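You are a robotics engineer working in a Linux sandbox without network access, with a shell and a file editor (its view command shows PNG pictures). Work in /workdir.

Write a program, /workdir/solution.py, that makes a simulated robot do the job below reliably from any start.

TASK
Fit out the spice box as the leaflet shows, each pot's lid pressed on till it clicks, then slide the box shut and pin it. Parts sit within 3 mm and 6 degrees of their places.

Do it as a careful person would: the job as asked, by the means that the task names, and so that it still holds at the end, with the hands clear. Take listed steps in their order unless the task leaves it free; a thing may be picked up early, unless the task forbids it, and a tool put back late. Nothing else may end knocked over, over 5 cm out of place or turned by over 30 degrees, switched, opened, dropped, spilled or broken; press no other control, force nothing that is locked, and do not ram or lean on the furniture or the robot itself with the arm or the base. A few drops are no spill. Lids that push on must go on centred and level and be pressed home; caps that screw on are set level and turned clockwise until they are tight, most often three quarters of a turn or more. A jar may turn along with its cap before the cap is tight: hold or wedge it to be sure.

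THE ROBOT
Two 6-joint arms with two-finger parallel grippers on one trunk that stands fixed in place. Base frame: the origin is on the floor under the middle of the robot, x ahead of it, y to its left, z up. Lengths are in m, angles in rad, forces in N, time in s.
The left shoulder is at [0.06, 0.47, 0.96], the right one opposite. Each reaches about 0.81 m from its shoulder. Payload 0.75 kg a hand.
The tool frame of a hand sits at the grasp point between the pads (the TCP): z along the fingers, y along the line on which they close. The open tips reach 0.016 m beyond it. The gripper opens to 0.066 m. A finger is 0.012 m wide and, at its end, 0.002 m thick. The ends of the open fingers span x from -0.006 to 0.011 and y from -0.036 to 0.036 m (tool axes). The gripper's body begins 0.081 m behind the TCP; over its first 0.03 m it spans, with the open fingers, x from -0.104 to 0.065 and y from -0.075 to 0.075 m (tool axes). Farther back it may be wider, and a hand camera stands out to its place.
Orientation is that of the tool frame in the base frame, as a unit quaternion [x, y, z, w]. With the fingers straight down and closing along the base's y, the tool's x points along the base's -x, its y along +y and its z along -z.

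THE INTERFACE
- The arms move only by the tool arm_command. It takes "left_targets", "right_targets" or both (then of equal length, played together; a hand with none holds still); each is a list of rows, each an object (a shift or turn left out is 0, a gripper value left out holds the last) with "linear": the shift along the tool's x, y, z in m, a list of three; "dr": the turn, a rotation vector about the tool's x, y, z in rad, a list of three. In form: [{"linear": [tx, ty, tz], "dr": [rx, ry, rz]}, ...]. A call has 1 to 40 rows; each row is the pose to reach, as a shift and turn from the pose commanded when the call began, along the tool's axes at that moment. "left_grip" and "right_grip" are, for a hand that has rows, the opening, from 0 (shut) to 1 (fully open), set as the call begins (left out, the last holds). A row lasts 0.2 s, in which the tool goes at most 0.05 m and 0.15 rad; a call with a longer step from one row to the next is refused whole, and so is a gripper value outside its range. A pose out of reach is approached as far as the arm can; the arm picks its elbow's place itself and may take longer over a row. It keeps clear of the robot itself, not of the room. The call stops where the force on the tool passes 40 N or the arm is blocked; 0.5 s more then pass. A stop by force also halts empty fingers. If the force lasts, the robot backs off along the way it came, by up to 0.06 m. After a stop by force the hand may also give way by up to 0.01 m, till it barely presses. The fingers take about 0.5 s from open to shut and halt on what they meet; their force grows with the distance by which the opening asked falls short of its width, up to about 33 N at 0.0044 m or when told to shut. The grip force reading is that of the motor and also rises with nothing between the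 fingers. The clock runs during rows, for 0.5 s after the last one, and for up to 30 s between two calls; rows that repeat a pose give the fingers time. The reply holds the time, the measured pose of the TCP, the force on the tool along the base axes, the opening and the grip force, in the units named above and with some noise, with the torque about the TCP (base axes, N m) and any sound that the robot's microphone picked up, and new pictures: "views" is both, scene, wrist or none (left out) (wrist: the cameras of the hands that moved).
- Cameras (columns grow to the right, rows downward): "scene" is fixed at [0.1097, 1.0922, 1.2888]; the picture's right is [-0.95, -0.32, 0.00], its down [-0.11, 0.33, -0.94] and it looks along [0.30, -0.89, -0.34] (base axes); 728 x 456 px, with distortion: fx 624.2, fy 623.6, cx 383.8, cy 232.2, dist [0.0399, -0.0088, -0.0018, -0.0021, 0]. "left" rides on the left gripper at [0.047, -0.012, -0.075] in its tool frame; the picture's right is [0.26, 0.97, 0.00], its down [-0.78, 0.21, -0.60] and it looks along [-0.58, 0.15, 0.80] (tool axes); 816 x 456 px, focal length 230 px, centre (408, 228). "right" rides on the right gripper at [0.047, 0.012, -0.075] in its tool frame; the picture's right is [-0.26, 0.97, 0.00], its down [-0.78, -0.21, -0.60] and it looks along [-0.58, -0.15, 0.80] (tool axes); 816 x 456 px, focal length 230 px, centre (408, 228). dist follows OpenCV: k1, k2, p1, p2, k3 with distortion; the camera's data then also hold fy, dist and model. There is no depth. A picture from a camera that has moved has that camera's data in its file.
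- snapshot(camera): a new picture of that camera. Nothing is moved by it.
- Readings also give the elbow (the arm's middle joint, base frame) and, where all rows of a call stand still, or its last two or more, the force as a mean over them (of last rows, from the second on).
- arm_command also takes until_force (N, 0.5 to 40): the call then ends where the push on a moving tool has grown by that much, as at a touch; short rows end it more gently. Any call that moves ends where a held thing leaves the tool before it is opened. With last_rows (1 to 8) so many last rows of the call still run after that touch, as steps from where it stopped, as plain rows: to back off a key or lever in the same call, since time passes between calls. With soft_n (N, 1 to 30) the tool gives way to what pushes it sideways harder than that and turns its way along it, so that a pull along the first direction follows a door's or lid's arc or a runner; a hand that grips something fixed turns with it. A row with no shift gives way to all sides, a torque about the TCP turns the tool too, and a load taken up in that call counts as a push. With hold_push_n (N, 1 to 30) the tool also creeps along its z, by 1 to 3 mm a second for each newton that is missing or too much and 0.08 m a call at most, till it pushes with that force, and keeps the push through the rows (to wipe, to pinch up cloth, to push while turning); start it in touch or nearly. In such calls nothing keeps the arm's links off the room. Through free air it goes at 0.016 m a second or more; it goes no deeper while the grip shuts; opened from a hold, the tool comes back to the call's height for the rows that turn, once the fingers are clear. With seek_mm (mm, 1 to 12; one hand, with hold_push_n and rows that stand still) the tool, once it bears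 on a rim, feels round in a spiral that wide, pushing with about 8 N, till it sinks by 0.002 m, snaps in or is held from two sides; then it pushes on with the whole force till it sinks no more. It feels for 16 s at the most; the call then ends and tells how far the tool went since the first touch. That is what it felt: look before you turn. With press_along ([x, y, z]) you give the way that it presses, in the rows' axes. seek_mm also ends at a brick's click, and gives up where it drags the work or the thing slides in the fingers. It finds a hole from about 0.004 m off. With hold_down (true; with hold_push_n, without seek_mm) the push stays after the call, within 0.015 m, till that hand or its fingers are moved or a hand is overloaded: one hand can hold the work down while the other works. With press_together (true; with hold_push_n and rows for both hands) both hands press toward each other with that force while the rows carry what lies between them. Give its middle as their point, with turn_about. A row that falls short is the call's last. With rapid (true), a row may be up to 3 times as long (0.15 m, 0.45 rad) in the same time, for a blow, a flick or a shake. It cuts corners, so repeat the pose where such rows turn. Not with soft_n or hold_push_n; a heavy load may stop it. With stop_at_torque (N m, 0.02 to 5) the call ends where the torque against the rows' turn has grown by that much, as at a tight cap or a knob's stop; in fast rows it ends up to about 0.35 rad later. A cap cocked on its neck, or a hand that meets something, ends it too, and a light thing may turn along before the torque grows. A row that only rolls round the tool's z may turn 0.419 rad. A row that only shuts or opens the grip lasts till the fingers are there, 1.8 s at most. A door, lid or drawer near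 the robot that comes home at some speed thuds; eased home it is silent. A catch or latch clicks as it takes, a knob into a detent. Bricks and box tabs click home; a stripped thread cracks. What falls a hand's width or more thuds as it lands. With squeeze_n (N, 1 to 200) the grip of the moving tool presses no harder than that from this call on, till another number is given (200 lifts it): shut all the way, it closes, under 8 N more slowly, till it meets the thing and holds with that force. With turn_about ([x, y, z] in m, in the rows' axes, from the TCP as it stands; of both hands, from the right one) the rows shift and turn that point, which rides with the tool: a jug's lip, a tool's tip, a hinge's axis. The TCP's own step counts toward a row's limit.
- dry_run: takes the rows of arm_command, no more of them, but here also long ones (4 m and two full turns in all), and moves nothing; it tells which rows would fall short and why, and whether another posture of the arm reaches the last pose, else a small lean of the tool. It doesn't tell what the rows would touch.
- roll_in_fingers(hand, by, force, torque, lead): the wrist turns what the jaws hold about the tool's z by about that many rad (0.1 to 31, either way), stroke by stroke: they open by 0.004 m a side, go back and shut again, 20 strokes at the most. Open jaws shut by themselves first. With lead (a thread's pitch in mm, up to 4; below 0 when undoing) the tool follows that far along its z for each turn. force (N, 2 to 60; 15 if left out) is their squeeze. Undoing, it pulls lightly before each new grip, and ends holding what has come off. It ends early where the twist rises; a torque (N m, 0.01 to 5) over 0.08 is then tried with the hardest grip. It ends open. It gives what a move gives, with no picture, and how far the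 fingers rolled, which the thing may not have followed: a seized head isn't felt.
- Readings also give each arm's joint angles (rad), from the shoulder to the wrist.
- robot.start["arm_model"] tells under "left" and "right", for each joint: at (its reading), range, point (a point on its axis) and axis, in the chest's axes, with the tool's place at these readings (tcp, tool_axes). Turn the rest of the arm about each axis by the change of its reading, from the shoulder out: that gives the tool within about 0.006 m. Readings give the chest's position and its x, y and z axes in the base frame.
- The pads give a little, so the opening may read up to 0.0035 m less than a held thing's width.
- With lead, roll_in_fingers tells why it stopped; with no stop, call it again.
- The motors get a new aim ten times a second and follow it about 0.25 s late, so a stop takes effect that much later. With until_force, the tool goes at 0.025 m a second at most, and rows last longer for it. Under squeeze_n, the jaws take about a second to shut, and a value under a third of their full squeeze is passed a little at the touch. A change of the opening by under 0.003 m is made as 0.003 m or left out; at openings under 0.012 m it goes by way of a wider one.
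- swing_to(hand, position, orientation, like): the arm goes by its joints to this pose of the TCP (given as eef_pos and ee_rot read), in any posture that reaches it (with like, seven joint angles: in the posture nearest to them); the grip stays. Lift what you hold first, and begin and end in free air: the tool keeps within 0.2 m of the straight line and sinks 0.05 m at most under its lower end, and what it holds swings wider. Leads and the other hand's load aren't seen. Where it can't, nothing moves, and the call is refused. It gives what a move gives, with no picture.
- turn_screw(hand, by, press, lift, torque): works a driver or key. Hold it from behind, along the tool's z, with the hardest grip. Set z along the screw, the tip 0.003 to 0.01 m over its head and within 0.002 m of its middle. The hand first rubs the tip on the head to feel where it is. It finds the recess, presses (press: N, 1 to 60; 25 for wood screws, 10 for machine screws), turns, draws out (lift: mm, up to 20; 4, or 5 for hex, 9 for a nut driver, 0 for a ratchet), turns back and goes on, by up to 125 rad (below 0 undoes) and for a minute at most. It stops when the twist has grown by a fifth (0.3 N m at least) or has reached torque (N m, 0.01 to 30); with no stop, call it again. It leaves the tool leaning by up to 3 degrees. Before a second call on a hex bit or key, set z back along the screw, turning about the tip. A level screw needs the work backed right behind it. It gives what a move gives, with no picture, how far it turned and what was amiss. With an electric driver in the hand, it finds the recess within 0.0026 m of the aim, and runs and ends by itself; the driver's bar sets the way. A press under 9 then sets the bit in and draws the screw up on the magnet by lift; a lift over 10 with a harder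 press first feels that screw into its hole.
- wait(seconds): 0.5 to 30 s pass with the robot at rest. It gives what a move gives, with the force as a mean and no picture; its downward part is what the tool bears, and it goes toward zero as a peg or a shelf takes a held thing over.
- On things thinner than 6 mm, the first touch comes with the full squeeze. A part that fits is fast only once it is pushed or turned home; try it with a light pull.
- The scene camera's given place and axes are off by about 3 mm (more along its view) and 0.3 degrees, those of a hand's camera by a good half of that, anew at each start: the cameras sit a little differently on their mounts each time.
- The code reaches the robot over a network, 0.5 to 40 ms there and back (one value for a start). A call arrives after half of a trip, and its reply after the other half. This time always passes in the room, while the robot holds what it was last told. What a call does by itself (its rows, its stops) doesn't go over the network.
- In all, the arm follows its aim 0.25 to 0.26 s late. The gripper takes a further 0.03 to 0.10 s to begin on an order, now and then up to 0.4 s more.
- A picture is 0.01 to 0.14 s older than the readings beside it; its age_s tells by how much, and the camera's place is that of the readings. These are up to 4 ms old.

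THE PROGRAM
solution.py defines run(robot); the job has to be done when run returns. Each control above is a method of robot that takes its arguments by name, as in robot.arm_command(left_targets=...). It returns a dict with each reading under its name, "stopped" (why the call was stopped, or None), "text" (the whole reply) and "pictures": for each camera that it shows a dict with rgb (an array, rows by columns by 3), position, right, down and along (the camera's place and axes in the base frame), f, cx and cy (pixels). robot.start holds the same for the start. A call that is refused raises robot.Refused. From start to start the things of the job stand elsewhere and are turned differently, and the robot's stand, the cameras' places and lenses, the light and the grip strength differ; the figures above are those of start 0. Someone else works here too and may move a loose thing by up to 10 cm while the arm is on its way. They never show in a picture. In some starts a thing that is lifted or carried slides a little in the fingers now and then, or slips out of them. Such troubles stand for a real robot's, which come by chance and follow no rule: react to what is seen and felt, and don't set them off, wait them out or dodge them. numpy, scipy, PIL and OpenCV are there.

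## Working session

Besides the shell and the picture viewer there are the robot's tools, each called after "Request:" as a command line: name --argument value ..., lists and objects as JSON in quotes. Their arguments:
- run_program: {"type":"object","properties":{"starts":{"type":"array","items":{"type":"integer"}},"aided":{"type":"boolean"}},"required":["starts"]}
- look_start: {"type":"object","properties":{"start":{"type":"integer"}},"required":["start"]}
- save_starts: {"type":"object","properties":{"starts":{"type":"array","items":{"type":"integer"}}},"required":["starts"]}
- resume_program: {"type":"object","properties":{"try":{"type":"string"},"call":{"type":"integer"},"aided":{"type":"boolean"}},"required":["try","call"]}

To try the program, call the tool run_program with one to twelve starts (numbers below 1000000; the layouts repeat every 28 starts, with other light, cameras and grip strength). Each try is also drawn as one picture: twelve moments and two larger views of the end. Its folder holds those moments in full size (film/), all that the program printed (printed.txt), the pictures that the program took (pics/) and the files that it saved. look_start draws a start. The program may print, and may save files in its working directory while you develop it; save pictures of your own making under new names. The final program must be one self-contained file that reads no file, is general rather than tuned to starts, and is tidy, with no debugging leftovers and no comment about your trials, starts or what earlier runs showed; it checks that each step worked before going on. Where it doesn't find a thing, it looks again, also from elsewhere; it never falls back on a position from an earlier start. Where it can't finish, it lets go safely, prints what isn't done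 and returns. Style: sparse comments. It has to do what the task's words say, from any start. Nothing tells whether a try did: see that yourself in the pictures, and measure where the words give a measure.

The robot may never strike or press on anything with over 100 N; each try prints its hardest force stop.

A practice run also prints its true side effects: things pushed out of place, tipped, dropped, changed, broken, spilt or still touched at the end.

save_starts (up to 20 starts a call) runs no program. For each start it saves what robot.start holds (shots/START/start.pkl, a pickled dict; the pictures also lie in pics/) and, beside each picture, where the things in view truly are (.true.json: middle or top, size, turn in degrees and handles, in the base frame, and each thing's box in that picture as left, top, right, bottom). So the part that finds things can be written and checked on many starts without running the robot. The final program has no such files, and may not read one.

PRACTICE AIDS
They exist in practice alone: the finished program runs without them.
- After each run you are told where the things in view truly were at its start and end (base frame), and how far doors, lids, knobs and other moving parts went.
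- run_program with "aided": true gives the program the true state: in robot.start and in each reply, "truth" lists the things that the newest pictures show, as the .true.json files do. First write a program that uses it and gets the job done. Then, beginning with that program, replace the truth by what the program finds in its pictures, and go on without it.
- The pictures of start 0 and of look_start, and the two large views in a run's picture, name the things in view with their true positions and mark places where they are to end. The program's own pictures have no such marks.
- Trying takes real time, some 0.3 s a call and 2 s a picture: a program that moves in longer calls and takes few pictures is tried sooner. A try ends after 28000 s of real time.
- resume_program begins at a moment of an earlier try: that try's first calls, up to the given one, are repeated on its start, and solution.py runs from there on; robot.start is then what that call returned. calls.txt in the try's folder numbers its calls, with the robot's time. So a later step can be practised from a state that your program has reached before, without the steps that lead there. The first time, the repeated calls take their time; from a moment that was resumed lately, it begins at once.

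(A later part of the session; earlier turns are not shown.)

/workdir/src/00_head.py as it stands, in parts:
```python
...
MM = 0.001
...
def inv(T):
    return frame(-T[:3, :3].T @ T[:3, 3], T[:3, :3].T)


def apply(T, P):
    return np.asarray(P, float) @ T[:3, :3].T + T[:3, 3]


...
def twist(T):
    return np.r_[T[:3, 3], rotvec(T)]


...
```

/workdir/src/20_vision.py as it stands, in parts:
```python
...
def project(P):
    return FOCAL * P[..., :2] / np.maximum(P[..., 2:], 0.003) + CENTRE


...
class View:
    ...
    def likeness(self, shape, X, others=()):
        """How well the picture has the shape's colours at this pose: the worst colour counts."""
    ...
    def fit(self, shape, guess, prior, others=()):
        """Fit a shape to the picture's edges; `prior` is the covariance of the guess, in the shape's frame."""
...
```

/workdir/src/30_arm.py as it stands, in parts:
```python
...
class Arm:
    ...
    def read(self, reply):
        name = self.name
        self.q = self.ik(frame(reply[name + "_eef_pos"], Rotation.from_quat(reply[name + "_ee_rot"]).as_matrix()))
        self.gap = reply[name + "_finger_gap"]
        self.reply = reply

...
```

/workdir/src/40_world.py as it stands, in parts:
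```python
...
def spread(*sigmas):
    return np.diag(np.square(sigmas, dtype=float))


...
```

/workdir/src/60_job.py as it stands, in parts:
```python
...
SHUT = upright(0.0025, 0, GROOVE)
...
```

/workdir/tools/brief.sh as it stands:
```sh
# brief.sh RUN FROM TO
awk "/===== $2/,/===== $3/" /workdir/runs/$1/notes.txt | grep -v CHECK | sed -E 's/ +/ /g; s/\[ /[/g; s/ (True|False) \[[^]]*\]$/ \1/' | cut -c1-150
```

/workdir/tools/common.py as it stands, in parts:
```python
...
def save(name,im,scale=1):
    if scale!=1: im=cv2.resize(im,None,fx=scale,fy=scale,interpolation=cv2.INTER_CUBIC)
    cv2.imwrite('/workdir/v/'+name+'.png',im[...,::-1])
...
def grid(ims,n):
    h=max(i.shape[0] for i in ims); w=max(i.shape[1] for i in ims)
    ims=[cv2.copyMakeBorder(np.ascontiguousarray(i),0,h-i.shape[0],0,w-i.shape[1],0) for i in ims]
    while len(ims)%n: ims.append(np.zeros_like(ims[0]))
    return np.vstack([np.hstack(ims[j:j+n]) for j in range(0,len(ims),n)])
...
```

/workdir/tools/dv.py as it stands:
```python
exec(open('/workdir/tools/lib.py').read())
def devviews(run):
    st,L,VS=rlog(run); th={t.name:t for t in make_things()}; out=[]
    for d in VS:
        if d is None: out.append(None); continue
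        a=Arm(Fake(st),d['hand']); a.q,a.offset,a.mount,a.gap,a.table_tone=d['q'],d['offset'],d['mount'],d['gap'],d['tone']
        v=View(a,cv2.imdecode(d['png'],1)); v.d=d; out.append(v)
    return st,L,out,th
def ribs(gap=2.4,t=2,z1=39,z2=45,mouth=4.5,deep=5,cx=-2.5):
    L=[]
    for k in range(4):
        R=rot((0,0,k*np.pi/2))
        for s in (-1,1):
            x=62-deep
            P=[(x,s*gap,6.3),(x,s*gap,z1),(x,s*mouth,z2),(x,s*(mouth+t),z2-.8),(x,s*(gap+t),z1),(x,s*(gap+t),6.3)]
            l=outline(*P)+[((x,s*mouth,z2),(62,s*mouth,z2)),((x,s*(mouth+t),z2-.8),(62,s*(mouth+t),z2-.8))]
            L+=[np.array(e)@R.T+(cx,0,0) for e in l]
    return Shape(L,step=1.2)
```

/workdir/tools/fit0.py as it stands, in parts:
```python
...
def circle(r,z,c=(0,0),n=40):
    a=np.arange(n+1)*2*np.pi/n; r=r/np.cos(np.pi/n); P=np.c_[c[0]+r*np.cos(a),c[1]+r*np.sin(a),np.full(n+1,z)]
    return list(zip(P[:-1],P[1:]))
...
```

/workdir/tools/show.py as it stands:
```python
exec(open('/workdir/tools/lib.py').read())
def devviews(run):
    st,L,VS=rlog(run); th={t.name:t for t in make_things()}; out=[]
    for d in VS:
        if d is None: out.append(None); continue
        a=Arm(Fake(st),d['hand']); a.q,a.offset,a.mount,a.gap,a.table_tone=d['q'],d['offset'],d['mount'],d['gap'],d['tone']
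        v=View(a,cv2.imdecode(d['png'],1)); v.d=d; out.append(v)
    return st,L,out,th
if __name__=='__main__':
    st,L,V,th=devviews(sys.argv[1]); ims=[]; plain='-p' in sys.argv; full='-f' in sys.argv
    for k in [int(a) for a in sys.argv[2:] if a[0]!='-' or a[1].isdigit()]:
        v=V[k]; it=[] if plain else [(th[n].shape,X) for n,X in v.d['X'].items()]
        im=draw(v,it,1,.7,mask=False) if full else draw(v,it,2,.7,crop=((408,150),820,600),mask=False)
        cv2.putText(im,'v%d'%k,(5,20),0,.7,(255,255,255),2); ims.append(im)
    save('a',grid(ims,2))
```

```bash
cd /workdir && grep -c "left the tool" runs/024*/notes.txt; bash tools/brief.sh 024_start140 "slide the box" xx | head -70; echo; bash tools/brief.sh 024_start141 "fit the lower" xx | head -90
```

```text
runs/024_start133/notes.txt:0
runs/024_start135/notes.txt:0
runs/024_start137/notes.txt:0
runs/024_start139/notes.txt:0
runs/024_start140/notes.txt:0
runs/024_start141/notes.txt:0
[607 v166] ===== slide the box shut
[608 v166] fetch sliding lid (np.float64(1.17), 0.0)
[611 v167] take sliding lid True
[617 v168] take sliding lid True
[620 v168] err [0.3 0.1 0.3 -0.9 -7. -0.6]
[621 v168] gap 13.4 [-0.7 -0.2 0.2 -2.9 -2.9 3.4]
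[623 v169] feel sliding lid q 0.86 0.86 seen 0.52 gap 13.4 [0.2 -0. -0.4 3.9 0.8 -3.4]
[626 v170] feel sliding lid q 0.79 0.79 seen 0.52 gap 13.4 [0.2 -0.1 -0.3 3.7 0.4 -2.7]
[632 v171] feel sliding lid q 0.77 0.77 seen 0.52 gap 13.4 [0.2 -0.1 -0.3 3.4 1.6 -1.7]
[632 v171] track pin q 0.69 seen 0.30 like 0.63 [1.1 0.2 2.9 -9.1 1.1 0. ]
[632 v171] rel [148.6 -1.3 1.1 -10.9 1. 3.2] True
[636 v172] feel sliding lid q 0.78 0.78 seen 0.52 gap 13.4 [0.2 -0.1 -0.3 3.8 1. -1.5]
[636 v172] rel [143.9 -1. 1.7 -19.4 5.5 0.8] False
[642 v173] feel sliding lid q 0.77 0.76 seen 0.51 gap 13.4 [0.3 -0.1 -0.4 12.8 4.5 3. ]
[642 v173] rel [133.4 3.1 0.9 12.1 13.9 -5.5] False
[647 v174] feel sliding lid q 0.76 0.76 seen 0.50 gap 13.4 [0.3 -0.1 -0.4 11.3 3.9 2. ]
[647 v174] rel [119.9 1. -0.5 -14.6 12.7 5.1] False
[653 v175] feel sliding lid q 0.75 0.75 seen 0.47 gap 13.4 [0.3 -0.1 -0.4 9.2 2.9 0.5]
[653 v175] rel [90.8 -1.1 -0.7 -13.7 -1.8 2.5] False
[656 v176] feel sliding lid q 0.76 0.76 seen 0.44 gap 13.4 [0.4 -0.1 -0.4 9.7 1. -1.3]
[656 v176] rel [59.1 0.6 -0.4 -11.5 12.4 10.1] False
[662 v177] shove [0.9 0.6 1.9 -1.3 2.7 2.9]
[663 v177] shove [1.7 1.1 2. 4.4 -5.4 3. ]
[666 v178] confirm sliding lid False
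[668 v179] confirm sliding lid False
[670 v180] confirm sliding lid False
[673 v181] confirm sliding lid False
[673 v181] TROUBLE the sliding lid is not in its place
[677 v182] shove [0.6 0.6 1.4 0.9 1.5 0.8]
[678 v182] shove [1.4 0.4 1.3 0.9 1.6 0.8]
[681 v183] confirm sliding lid False
[683 v184] confirm sliding lid False
[685 v185] confirm sliding lid False
[688 v186] confirm sliding lid False
[688 v186] TROUBLE the sliding lid is not in its place
[692 v187] shove [0.9 0.9 1.9 -0.6 -5.8 -2.5]
[693 v187] shove [0.8 0.9 1.6 1.5 -1.7 -2.4]
[696 v188] confirm sliding lid False
[698 v189] confirm sliding lid False
[700 v190] confirm sliding lid False
[702 v191] confirm sliding lid False
[702 v191] TROUBLE the sliding lid is not in its place
[706 v192] shove [0.5 0.5 2.3 2.2 -2.5 -0.2]
[707 v192] shove [1. 0.9 2.3 2. -2.4 -2.1]
[710 v193] confirm sliding lid False
[712 v194] track pin q 0.65 seen 1.00 like 0.90 [2.2 -9.1 9.5 29.9 -12.2 0.6]
[712 v194] confirm sliding lid False
[715 v195] confirm sliding lid False
[718 v196] confirm sliding lid False
[718 v196] TROUBLE the sliding lid is not in its place
[722 v197] shove [0.6 1.1 1.5 -0.5 1. -0.5]
[723 v197] shove [-0.2 1. 2. 3.3 -1. -0.4]
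[726 v198] confirm sliding lid False
[728 v199] confirm sliding lid False
[731 v200] confirm sliding lid False
[734 v201] confirm sliding lid False
[734 v201] TROUBLE the sliding lid is not in its place
[734 v201] TROUBLE the sliding lid is jammed
[734 v201] TROUBLE the sliding lid is jammed
[734 v201] TROUBLE the sliding lid is jammed
[735 v201] real 996 s

[51 v25] ===== fit the lower divider
[51 v25] relocate box present inf ('right', np.float64(0.17), 0.0, array([504. , -160. , -2094.4]), 'total 2.05')
[53 v26] take box True
[57 v27] take box True
[62 v27] err [0.8 0. -0.6 2.3 -5.6 1. ]
[63 v27] gap 8.9 [-0.5 -0.8 -1.1 -2. -1.4 1. ]
[65 v28] feel box q 0.79 0.80 seen 0.57 gap 8.7 [0.5 -0.1 0.9 -19.2 -6.5 0.4]
[67 v29] feel box q 0.80 0.80 seen 0.57 gap 8.7 [0.5 -0.1 0.9 -20.7 -5.9 0.4]
[74 v29] fetch lower divider (np.float64(1.13), 0.47)
[76 v30] track lower divider q 0.58 seen 0.72 like 0.66 False
[76 v30] take lower divider True
[80 v31] track lower divider q 0.53 seen 0.72 like 0.59 False
[80 v31] track upper divider q 0.49 seen 0.31 like 0.14 False
[80 v31] take lower divider True
[85 v31] err [-0.3 1. 0. 13.2 -2.3 -4.2]
[86 v31] gap 3.0 [1. 1.1 0.2 13. -7.9 -4.7]
[88 v32] feel lower divider q 0.35 0.36 seen 0.35 gap 3.0 [-2.1 0.5 0.2 -2.6 -13.6 0.9]
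[88 v32] track rack q 0.94 seen 0.42 like 0.49 False
[88 v32] track upper divider q 0.52 seen 0.38 like 0.16 False
[90 v33] feel lower divider q 0.51 0.53 seen 0.37 gap 3.0 [0. -0.6 0. 14.1 -12.7 -14.9]
[92 v34] feel lower divider q 0.41 0.40 seen 0.37 gap 3.0 [-0.1 -0.2 0.1 -11.3 -12.9 -8.4]
[92 v34] rel [0.7 -0.2 68.9 -0.8 -5.4 4.5] True
[94 v35] feel lower divider q 0.40 0.42 seen 0.36 gap 3.0 [-1.8 0.2 0.1 6.1 -13.8 13.5]
[94 v35] track upper divider q 0.79 seen 0.35 like 0.00 [-7.9 8.7 -1.5 -0.2 0.5 1.4]
[94 v35] rel [-0.5 -0.7 48.4 4.1 1.8 1.5] True
[100 v36] feel lower divider q 0.55 0.56 seen 0.36 gap 3.0 [-1.6 -0.6 0.1 -18.6 -12.6 -14.4]
[100 v36] rel [-0.2 0.3 43.7 -16.6 -0.8 14.2] True
[104 v37] feel lower divider q 0.50 0.52 seen 0.31 gap 3.0 [-1.2 0.4 0.2 11.2 -12.7 6.6]
[104 v37] rel [0. 0.2 34.4 2. -1.5 -0.1] True
[106 v38] feel lower divider q 0.59 0.60 seen 0.28 gap 3.0 [0.4 0.5 0.1 4. -12.5 -12.7]
[106 v38] rel [1.7 0. 25.5 26.1 1.2 -5.9] True
[112 v39] feel lower divider q 0.62 0.62 seen 0.24 gap 3.0 [0.8 -1.3 0.1 -12.3 -12.6 -14.6]
[112 v39] rel [1.2 2.2 7.7 -17.4 4.2 0.1] True
[113 v39] push 2 [-1.4 4.1 -0.3 5.7 -1.7 0.9]
[114 v39] push 5 [-0.6 4.8 1.9 9.6 0.5 -1.1]
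[115 v39] push 8 [-0.5 4.7 2. 10.5 -1.3 -1.3]
[117 v40] feel lower divider q 0.51 0.55 seen 0.11 gap 3.0 [0.8 0.4 0.1 2.8 -12.5 0.9]
[117 v40] rel [3.2 1.3 -1.5 -3.5 -5.7 -2.5] True
[117 v40] TROUBLE the lower divider does not go down
[121 v41] feel lower divider q 0.69 0.50 seen 0.38 gap 3.0 [1.7 1. 0.2 26.5 -13.7 -16.4]
[124 v42] feel lower divider q 0.59 0.59 seen 0.37 gap 3.0 [0.9 -0.4 0.1 24.2 -13.2 -14.6]
[124 v42] rel [-0.9 1.9 5.5 -8.1 3.9 -1.4] True
[128 v43] feel lower divider q 0.47 0.47 seen 0.28 gap 3.0 [1.5 -0.2 0.1 0.4 -13.4 -8.2]
[128 v43] rel [2.3 2.3 -1.3 6.2 -8.6 2. ] True
[128 v43] level [2. 2.2 -1.2] [-0.1 0. -1.1 -6. -8.6 2.6]
[131 v44] feel lower divider q 0.59 0.55 seen 0.38 gap 3.0 [2.3 0.2 -1. -17.3 -21.7 -21.9]
[135 v45] feel lower divider q 0.37 0.35 seen 0.39 gap 3.0 [4.5 0.1 -1. 22.5 -20.8 -7.4]
[135 v45] rel [0.7 0.3 67.8 -1.1 -2.9 -2.6] True
[139 v46] feel lower divider q 0.33 0.39 seen 0.38 gap 3.0 [2.3 0.4 -1. -4. -21.7 0.8]
[139 v46] rel [0.6 -0.6 44.4 2.1 -0.6 2.3] True
[142 v47] feel lower divider q 0.55 0.54 seen 0.38 gap 3.0 [3. -0.3 -1. 21.3 -21. -21.3]
[142 v47] rel [-0.6 0.3 44.5 3.7 3. 0.8] True
[145 v48] feel lower divider q 0.52 0.55 seen 0.33 gap 3.0 [2.9 1.1 -1. 1.9 -21.7 -8. ]
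[145 v48] rel [0.6 -0.1 33.3 -1.2 0.5 0.3] True
[147 v49] feel lower divider q 0.61 0.60 seen 0.29 gap 3.0 [2.8 0.9 -1. 2.8 -21.5 -23.9]
[147 v49] rel [0.4 0.3 24.1 19.4 0.2 -1.1] True
[153 v50] feel lower divider q 0.58 0.48 seen 0.30 gap 3.0 [2.9 -1.3 -1. -4.4 -21.4 -28.1]
[153 v50] rel [0. 1.8 9.6 -11.8 -3.4 0.9] True
[154 v50] push 2 [-1.5 4.4 1.4 6.9 -2.4 2. ]
[155 v50] push 5 [-1.5 4.4 1.6 4.4 3. 2.6]
[156 v50] push 8 [-1. 4.4 1.7 7.1 2.3 -0.1]
[158 v51] feel lower divider q 0.52 0.46 seen 0.12 gap 3.0 [2.8 0.2 -1. 1.2 -21.2 -4.7]
[158 v51] rel [2.4 1.3 -1.3 -1.5 -3.8 -2. ] True
[158 v51] TROUBLE the lower divider does not go down
[162 v52] feel lower divider q 0.70 0.52 seen 0.39 gap 3.0 [4.6 0.8 -1. 35.3 -21.9 -33.4]
[166 v53] feel lower divider q 0.47 0.46 seen 0.40 gap 3.0 [4.4 1.6 -1. -20.8 -22.2 16.2]
[166 v53] rel [-1.9 -0.4 8.7 0.1 4.3 -5.4] True
[170 v54] feel lower divider q 0.47 0.47 seen 0.33 gap 3.0 [3.7 0.9 -1. 4.2 -21.7 2.3]
[170 v54] rel [2.6 -0.1 -1.2 1.2 -8.4 0.8] True
[170 v54] level [2.4 -0.1 -1.1] [-0.1 0. -1.1 -1.3 -8.4 0.7]
[173 v55] feel lower divider q 0.57 0.58 seen 0.40 gap 3.0 [6.1 0.5 -1.9 12.4 -32.5 -7.4]
[175 v56] feel lower divider q 0.33 0.41 seen 0.41 gap 3.0 [6.3 -1.2 -2.4 12.2 -31.7 -12.3]
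[175 v56] rel [1. -0.7 67.3 1.3 -2.2 4. ] True
[181 v57] feel lower divider q 0.34 0.34 seen 0.42 gap 3.0 [8.5 1.2 -2. -10. -31.5 2.4]
[181 v57] rel [0.8 -1. 47.3 1.7 -3.8 -1.5] True
[183 v58] feel lower divider q 0.51 0.53 seen 0.41 gap 3.0 [6.9 1.4 -2. 13.7 -32.7 2.2]
[183 v58] rel [-0. 0.5 43.8 5.1 -2.3 -0.1] True
[185 v59] feel lower divider q 0.56 0.56 seen 0.36 gap 3.0 [6.4 0.8 -2. 11. -33.1 -11.1]
[185 v59] rel [0.6 -0.1 35.9 0.1 -0.9 2.5] True
[188 v60] feel lower divider q 0.56 0.56 seen 0.40 gap 3.0 [6.1 -0.5 -2. 4.1 -33. -3.2]
[188 v60] rel [0.5 0.9 22.7 -7.6 -1.9 -6. ] True
[191 v61] feel lower divider q 0.50 0.50 seen 0.35 gap 3.0 [5.9 0.8 -2. -5.1 -33.3 -4.8]
[191 v61] rel [0.2 -0.9 8.5 2.4 0.2 0.2] True
[192 v61] push 2 [1.8 1.4 1.5 9.8 -4.2 -3.9]
[193 v61] push 5 [1.7 1.4 1.6 11.6 -3.3 -3.8]
[194 v61] push 8 [1.8 1.5 1.7 9.8 -4.2 -3.9]
[196 v62] feel lower divider q 0.45 0.50 seen 0.34 gap 3.0 [5.5 0.4 -2. -13.3 -33.1 11.2]
[196 v62] rel [0.6 0.3 -0.2 1.7 -4.7 2.4] True
[196 v62] TROUBLE the lower divider does not go down
[200 v63] feel lower divider q 0.69 0.50 seen 0.39 gap 3.0 [5.2 0.5 -2. 27.2 -33.4 -2.6]
```

```bash
cd /workdir && export OMP_NUM_THREADS=1 OPENBLAS_NUM_THREADS=1 && python3 tools/show.py 024_start140 170 171 172 174 -f; cp v/a.png v/b.png; python3 tools/show.py 024_start141 32 34 37 40
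```

```text
(no output)
```

View /workdir/v/b.png

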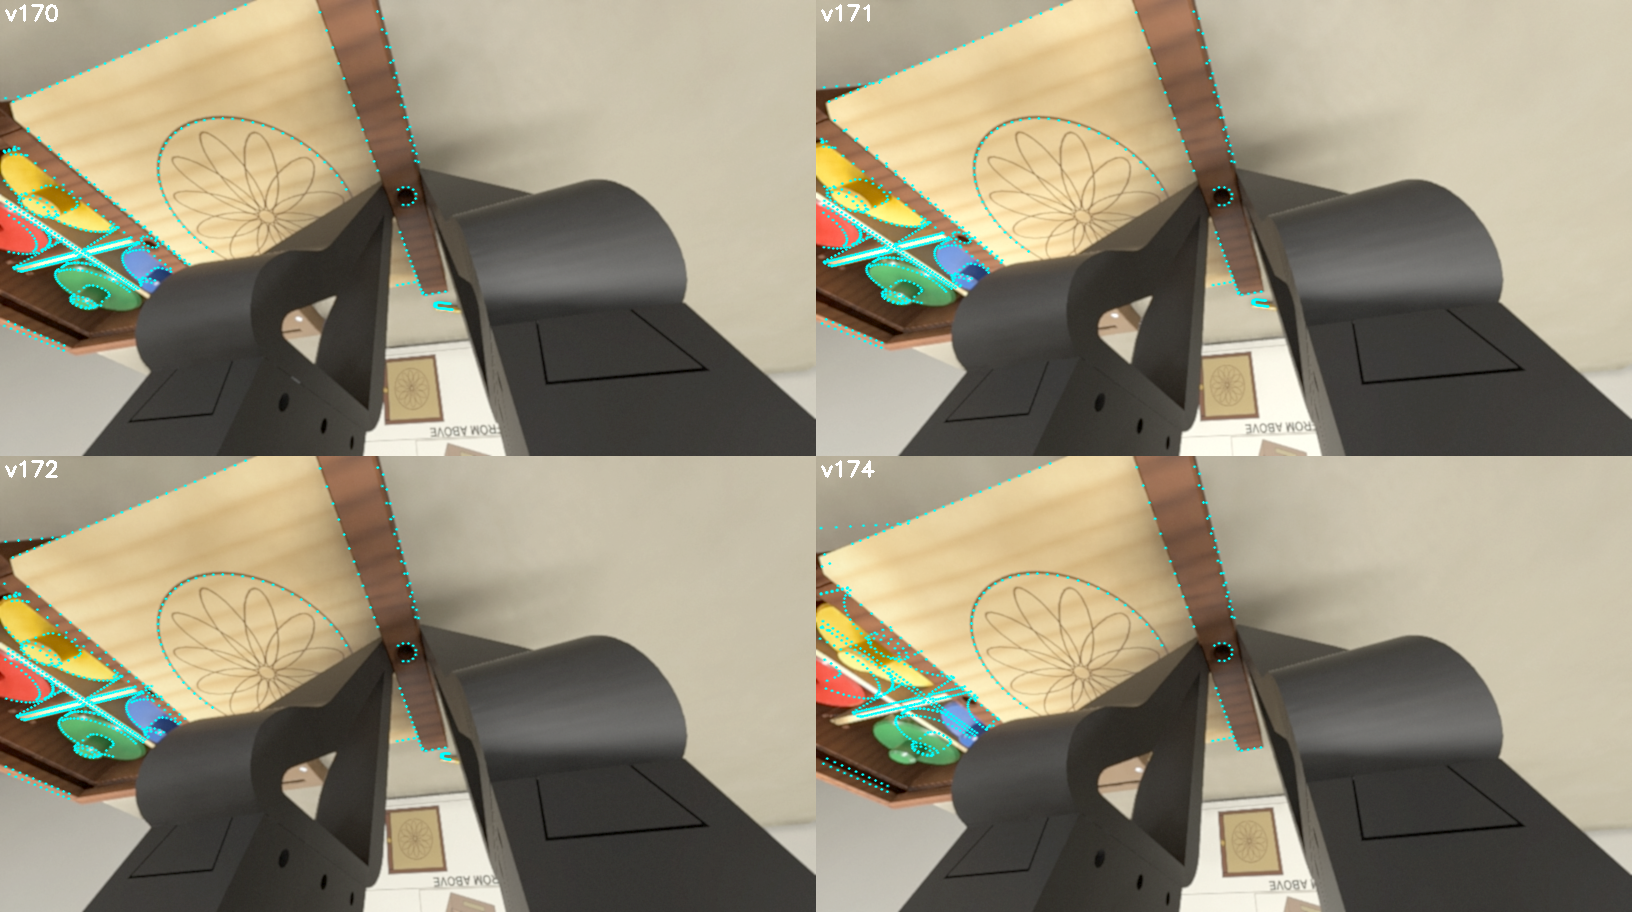

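View /workdir/v/a.png

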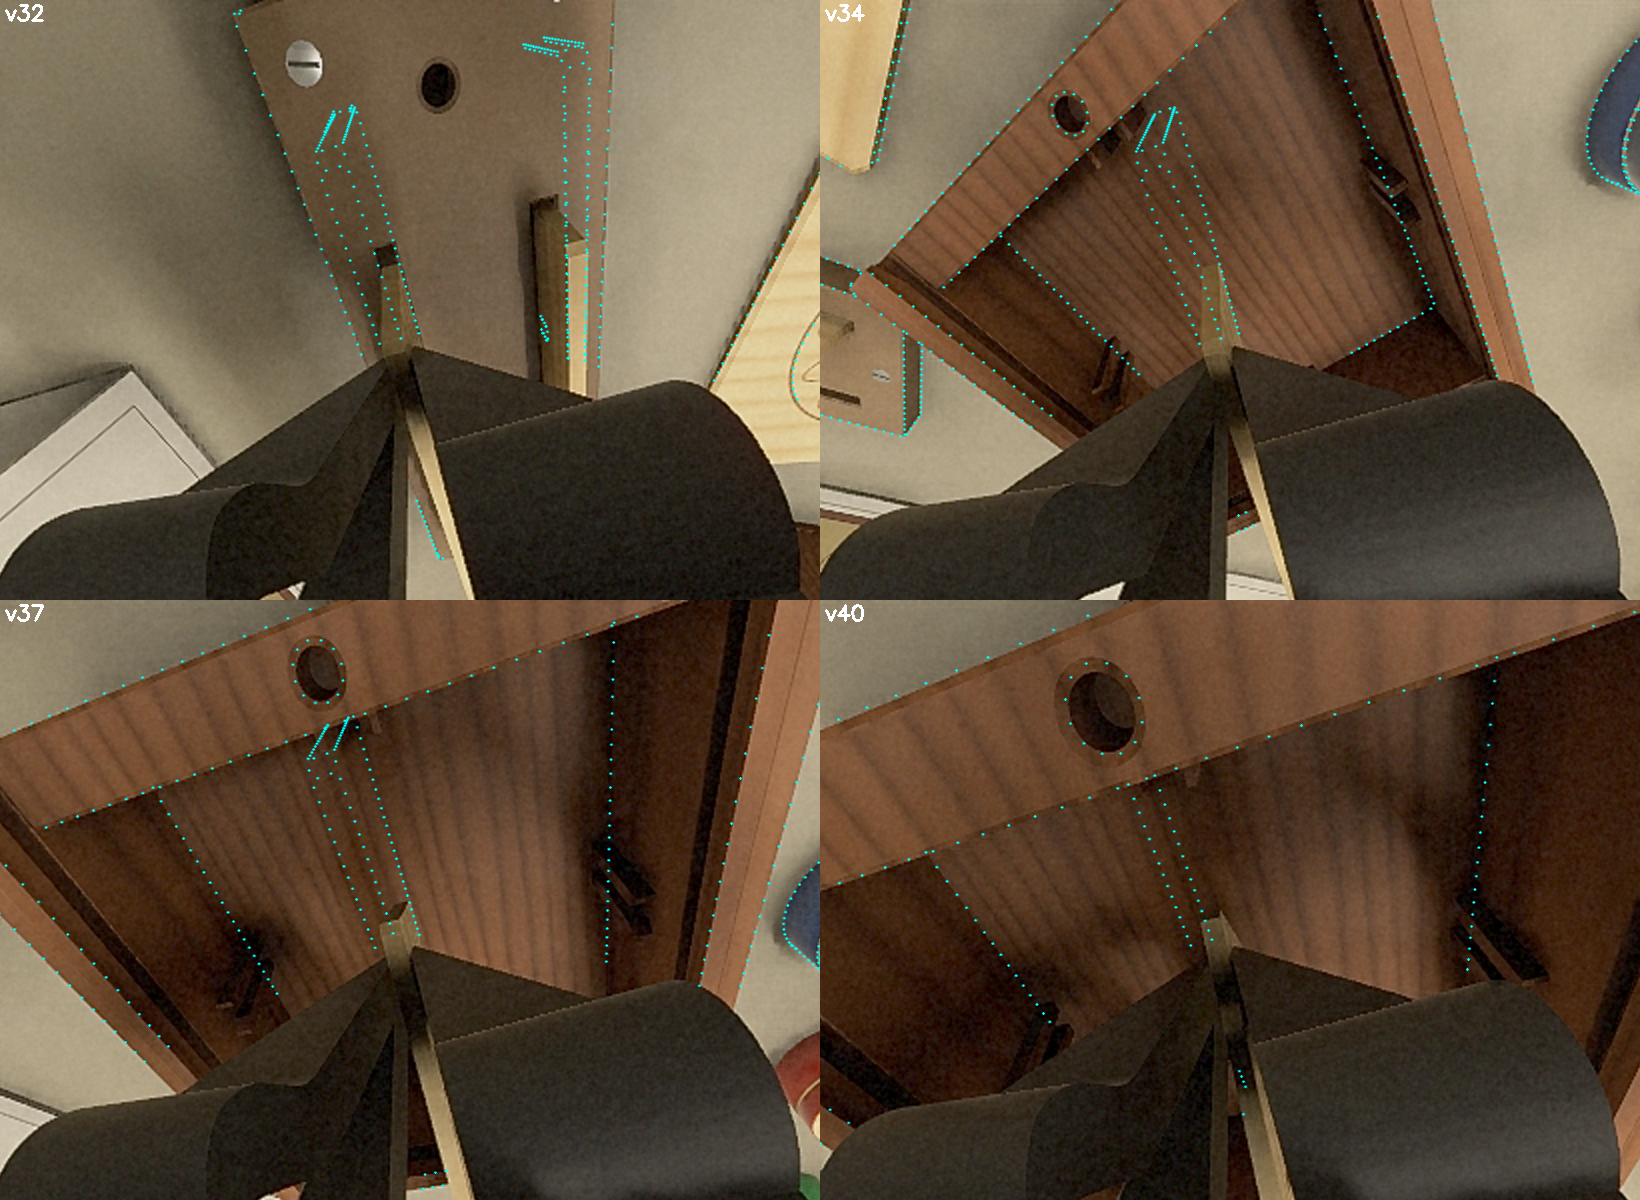

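```bash
cd /workdir && export OMP_NUM_THREADS=1 OPENBLAS_NUM_THREADS=1 && cat > /tmp/t3.py <<'E'
exec(open('/workdir/tools/dv.py').read())
import os
for run in ['024_start140','024_start133','024_start135','024_start137','024_start139','022_start130','022_start131','022_start132']:
    st,L,V,th=devviews(run); print(run)
    for k,v in enumerate(V):
        if v and v.d['held']=='sliding lid' and 'red pot lid' in v.d['X'] and np.linalg.norm((v.d['X']['red pot lid']-v.d['X']['box'])[:3,3])<.07:
            X=v.d['X']['box']; rel=twist(inv(X@SHUT)@v.d['X']['sliding lid'])*1000
            if abs(rel[1])>10 or abs(rel[2])>10: continue
            oth=[(th[n].shape,Y) for n,Y in v.d['X'].items() if n!='box']
            m=v.fit(th['box'].shape,X,spread(.001,.001,.001,.005,.005,.005),oth)
            print('  ',k,np.round(rel,1),'q %.2f seen %.2f like %.2f'%(m.quality,m.seen,v.likeness(th['box'].shape,m.X,oth)),'box' in v.d['seen'])
E
python3 /tmp/t3.py
```

```text
024_start140
   170 [149.2   1.    1.7  -2.   -5.6  -5. ] q 0.75 seen 0.18 like 0.94 True
   171 [148.6  -1.3   1.1 -10.9   1.    3.2] q 0.69 seen 0.18 like 0.95 True
   172 [143.9  -1.    1.7 -19.4   5.5   0.8] q 0.65 seen 0.14 like 0.94 False
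   173 [133.4   3.1   0.9  12.1  13.9  -5.5] q 0.54 seen 0.05 like 0.00 False
   174 [119.9   1.   -0.5 -14.6  12.7   5.1] q 0.42 seen 0.06 like 0.00 False
   175 [ 90.8  -1.1  -0.7 -13.7  -1.8   2.5] q 0.32 seen 0.10 like 0.44 False
   176 [ 59.1   0.6  -0.4 -11.5  12.4  10.1] q 0.44 seen 0.13 like 0.00 False
024_start133
   174 [148.6   2.3   0.9   3.8   1.3   1.3] q 0.72 seen 0.18 like 0.67 True
   175 [146.7  -0.6   0.7  -8.8   9.9   0.7] q 0.77 seen 0.19 like 0.62 False
   176 [143.8   0.2   1.6 -15.    5.2   3.2] q 0.75 seen 0.14 like 0.67 False
   177 [135.4   0.1   1.2  -5.3  12.    4.9] q 0.91 seen 0.11 like 0.30 False
   178 [120.3   0.    1.    0.1  -0.    4.6] q 0.82 seen 0.08 like 0.00 False
   179 [90.2  1.   0.9  3.4 10.9  5.1] q 0.83 seen 0.11 like 0.66 False
   180 [60.9  0.4  1.4 -2.4 -9.6  4.4] q 0.92 seen 0.14 like 0.88 False
024_start135
   158 [151.7   1.4   1.6  -5.1   3.3   0.8] q 0.71 seen 0.27 like 0.95 True
   159 [146.3  -0.5   2.9   1.3  -1.4   4.7] q 0.76 seen 0.22 like 0.96 True
   160 [142.3  -0.2   4.1  14.7 -16.9  -5.1] q 0.75 seen 0.21 like 0.73 True
   161 [135.4   0.2   0.9 -15.    9.4   5.7] q 0.84 seen 0.20 like 0.97 True
   162 [122.2   0.1   0.3  -1.3   6.3   0.6] q 0.83 seen 0.15 like 0.96 True
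   163 [90.6 -0.4  0.5  0.8 15.7 -2.8] q 0.86 seen 0.18 like 0.83 True
   164 [59.6  0.6  1.3 -5.9  4.5  2.8] q 0.87 seen 0.19 like 0.77 True
024_start137
   159 [150.8  -0.9   0.7  -8.7  -4.8   5.4] q 0.74 seen 0.24 like 1.00 True
   160 [147.2   0.7   2.  -13.1   2.8  10.6] q 0.68 seen 0.21 like 1.00 True
   161 [141.5   0.8   3.3  -0.4  -1.    4.6] q 0.89 seen 0.16 like 1.00 True
   162 [135.4  -0.4   1.2   0.8  -0.1   0.1] q 0.92 seen 0.15 like 1.00 True
   163 [119.5   0.4   0.6  -2.2   6.9  -0.9] q 0.93 seen 0.11 like 1.00 False
   164 [89.8  0.3  0.8 -3.7  6.7 -1.3] q 0.94 seen 0.14 like 1.00 False
   165 [59.8  0.6  0.9 -4.7  2.4  0.5] q 0.95 seen 0.17 like 1.00 True
024_start139
   188 [150.9   2.    0.1   5.1   0.9  -5.6] q 0.61 seen 0.18 like 1.00 True
   189 [146.9  -0.4   2.   -0.2  -0.9   4.1] q 0.67 seen 0.15 like 1.00 False
   190 [142.7  -0.3   2.8  -3.7  -3.4  -6.4] q 0.84 seen 0.12 like 0.00 False
   191 [135.5   0.5   0.6 -15.6  11.    1.6] q 0.76 seen 0.13 like 0.00 False
   192 [120.4   0.    1.   -7.8   2.8  -2.5] q 0.80 seen 0.08 like 0.00 False
   193 [89.3  0.5  1.2  1.2  3.  -0.8] q 0.79 seen 0.11 like 1.00 False
   194 [61.  -0.6  1.2 -8.1  0.8  7.1] q 0.81 seen 0.15 like 1.00 True
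022_start130
   163 [149.5   1.9   1.4   2.9   2.6   1. ] q 0.69 seen 0.23 like 1.00 True
   164 [147.7   0.8   2.7  -1.   -3.   -1. ] q 0.83 seen 0.18 like 1.00 True
   165 [142.1   0.5   1.8  -3.6   4.5   9.1] q 0.89 seen 0.17 like 0.68 True
   166 [135.1   0.3   0.9  -1.1   3.7  -1.3] q 0.94 seen 0.15 like 1.00 True
   167 [120.3   0.2   0.7  -3.4   4.7   2.6] q 0.95 seen 0.11 like 1.00 False
   168 [90.7 -0.2  0.4 -7.8  5.1  2.7] q 0.94 seen 0.14 like 1.00 False
   169 [59.7  0.3  0.9 -9.4  2.5  8. ] q 0.97 seen 0.17 like 1.00 True
022_start131
   161 [149.4   0.7   4.1  -1.6   3.3   3.8] q 0.81 seen 0.17 like 1.00 True
   162 [147.8  -0.3   2.7   1.9  -0.7   4.1] q 0.82 seen 0.18 like 1.00 True
   163 [141.9   0.5   2.7  -6.8   3.5   9.1] q 0.94 seen 0.15 like 1.00 True
   164 [135.6   0.5   0.7   3.6   0.9  -1.3] q 0.93 seen 0.15 like 1.00 False
   165 [120.8   0.3   0.5  -1.2   1.2   3.2] q 0.87 seen 0.10 like 1.00 False
   166 [89.6 -0.4  1.   2.   8.1  2. ] q 0.87 seen 0.14 like 1.00 False
   167 [ 60.7  -0.2   0.6   2.9  -8.  -11.8] q 0.95 seen 0.16 like 1.00 True
022_start132
   161 [151.3  -0.5   1.7  -7.7  -1.3   7.6] q 0.73 seen 0.22 like 0.97 True
   162 [146.9   0.2   1.1  -2.3   4.3   8.3] q 0.61 seen 0.21 like 0.97 True
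   163 [143.2  -0.4   2.1  -3.2   0.2   5.9] q 0.79 seen 0.16 like 0.49 True
   164 [135.3   1.    0.5   0.4   3.5   1.8] q 0.92 seen 0.13 like 0.95 False
   165 [118.7  -0.2   0.5  -1.4   4.5  -1.1] q 0.89 seen 0.09 like 0.00 False
   166 [89.1 -0.4 -0.  -4.4  6.4  0.6] q 0.92 seen 0.13 like 1.00 False
   167 [ 60.9  -0.2   0.4 -13.6   6.9   4.7] q 0.95 seen 0.16 like 1.00 True
```

```bash
cd /workdir && export OMP_NUM_THREADS=1 OPENBLAS_NUM_THREADS=1 && cat > /tmp/t4.py <<'E'
exec(open('/workdir/tools/dv.py').read())
ims=[]
for run,k in (('022_start133',47),('022_start133',48),('024_start141',32),('024_start141',24)):
    st,L,V,th=devviews(run); v=V[k]; X=v.d['X']['rack']; s=3
    xs,ys=np.meshgrid(np.arange(-50,50,1/s),np.arange(-125,95,1/s)); u=np.float32(project(apply(X,np.dstack([xs,ys,0*xs+17])*MM)))
    im=cv2.remap(((v.rgb/255.)**.6*255).astype('u1'),u[...,0],u[...,1],cv2.INTER_CUBIC)
    for x in range(-40,50,10):
        for y in range(-120,95,10): cv2.circle(im,((x+50)*s,(y+125)*s),1+(x==0 or y==0),(0,255,255),-1)
    ims.append(im)
save('a',grid(ims,4))
E
python3 /tmp/t4.py
```

```text
(no output)
```

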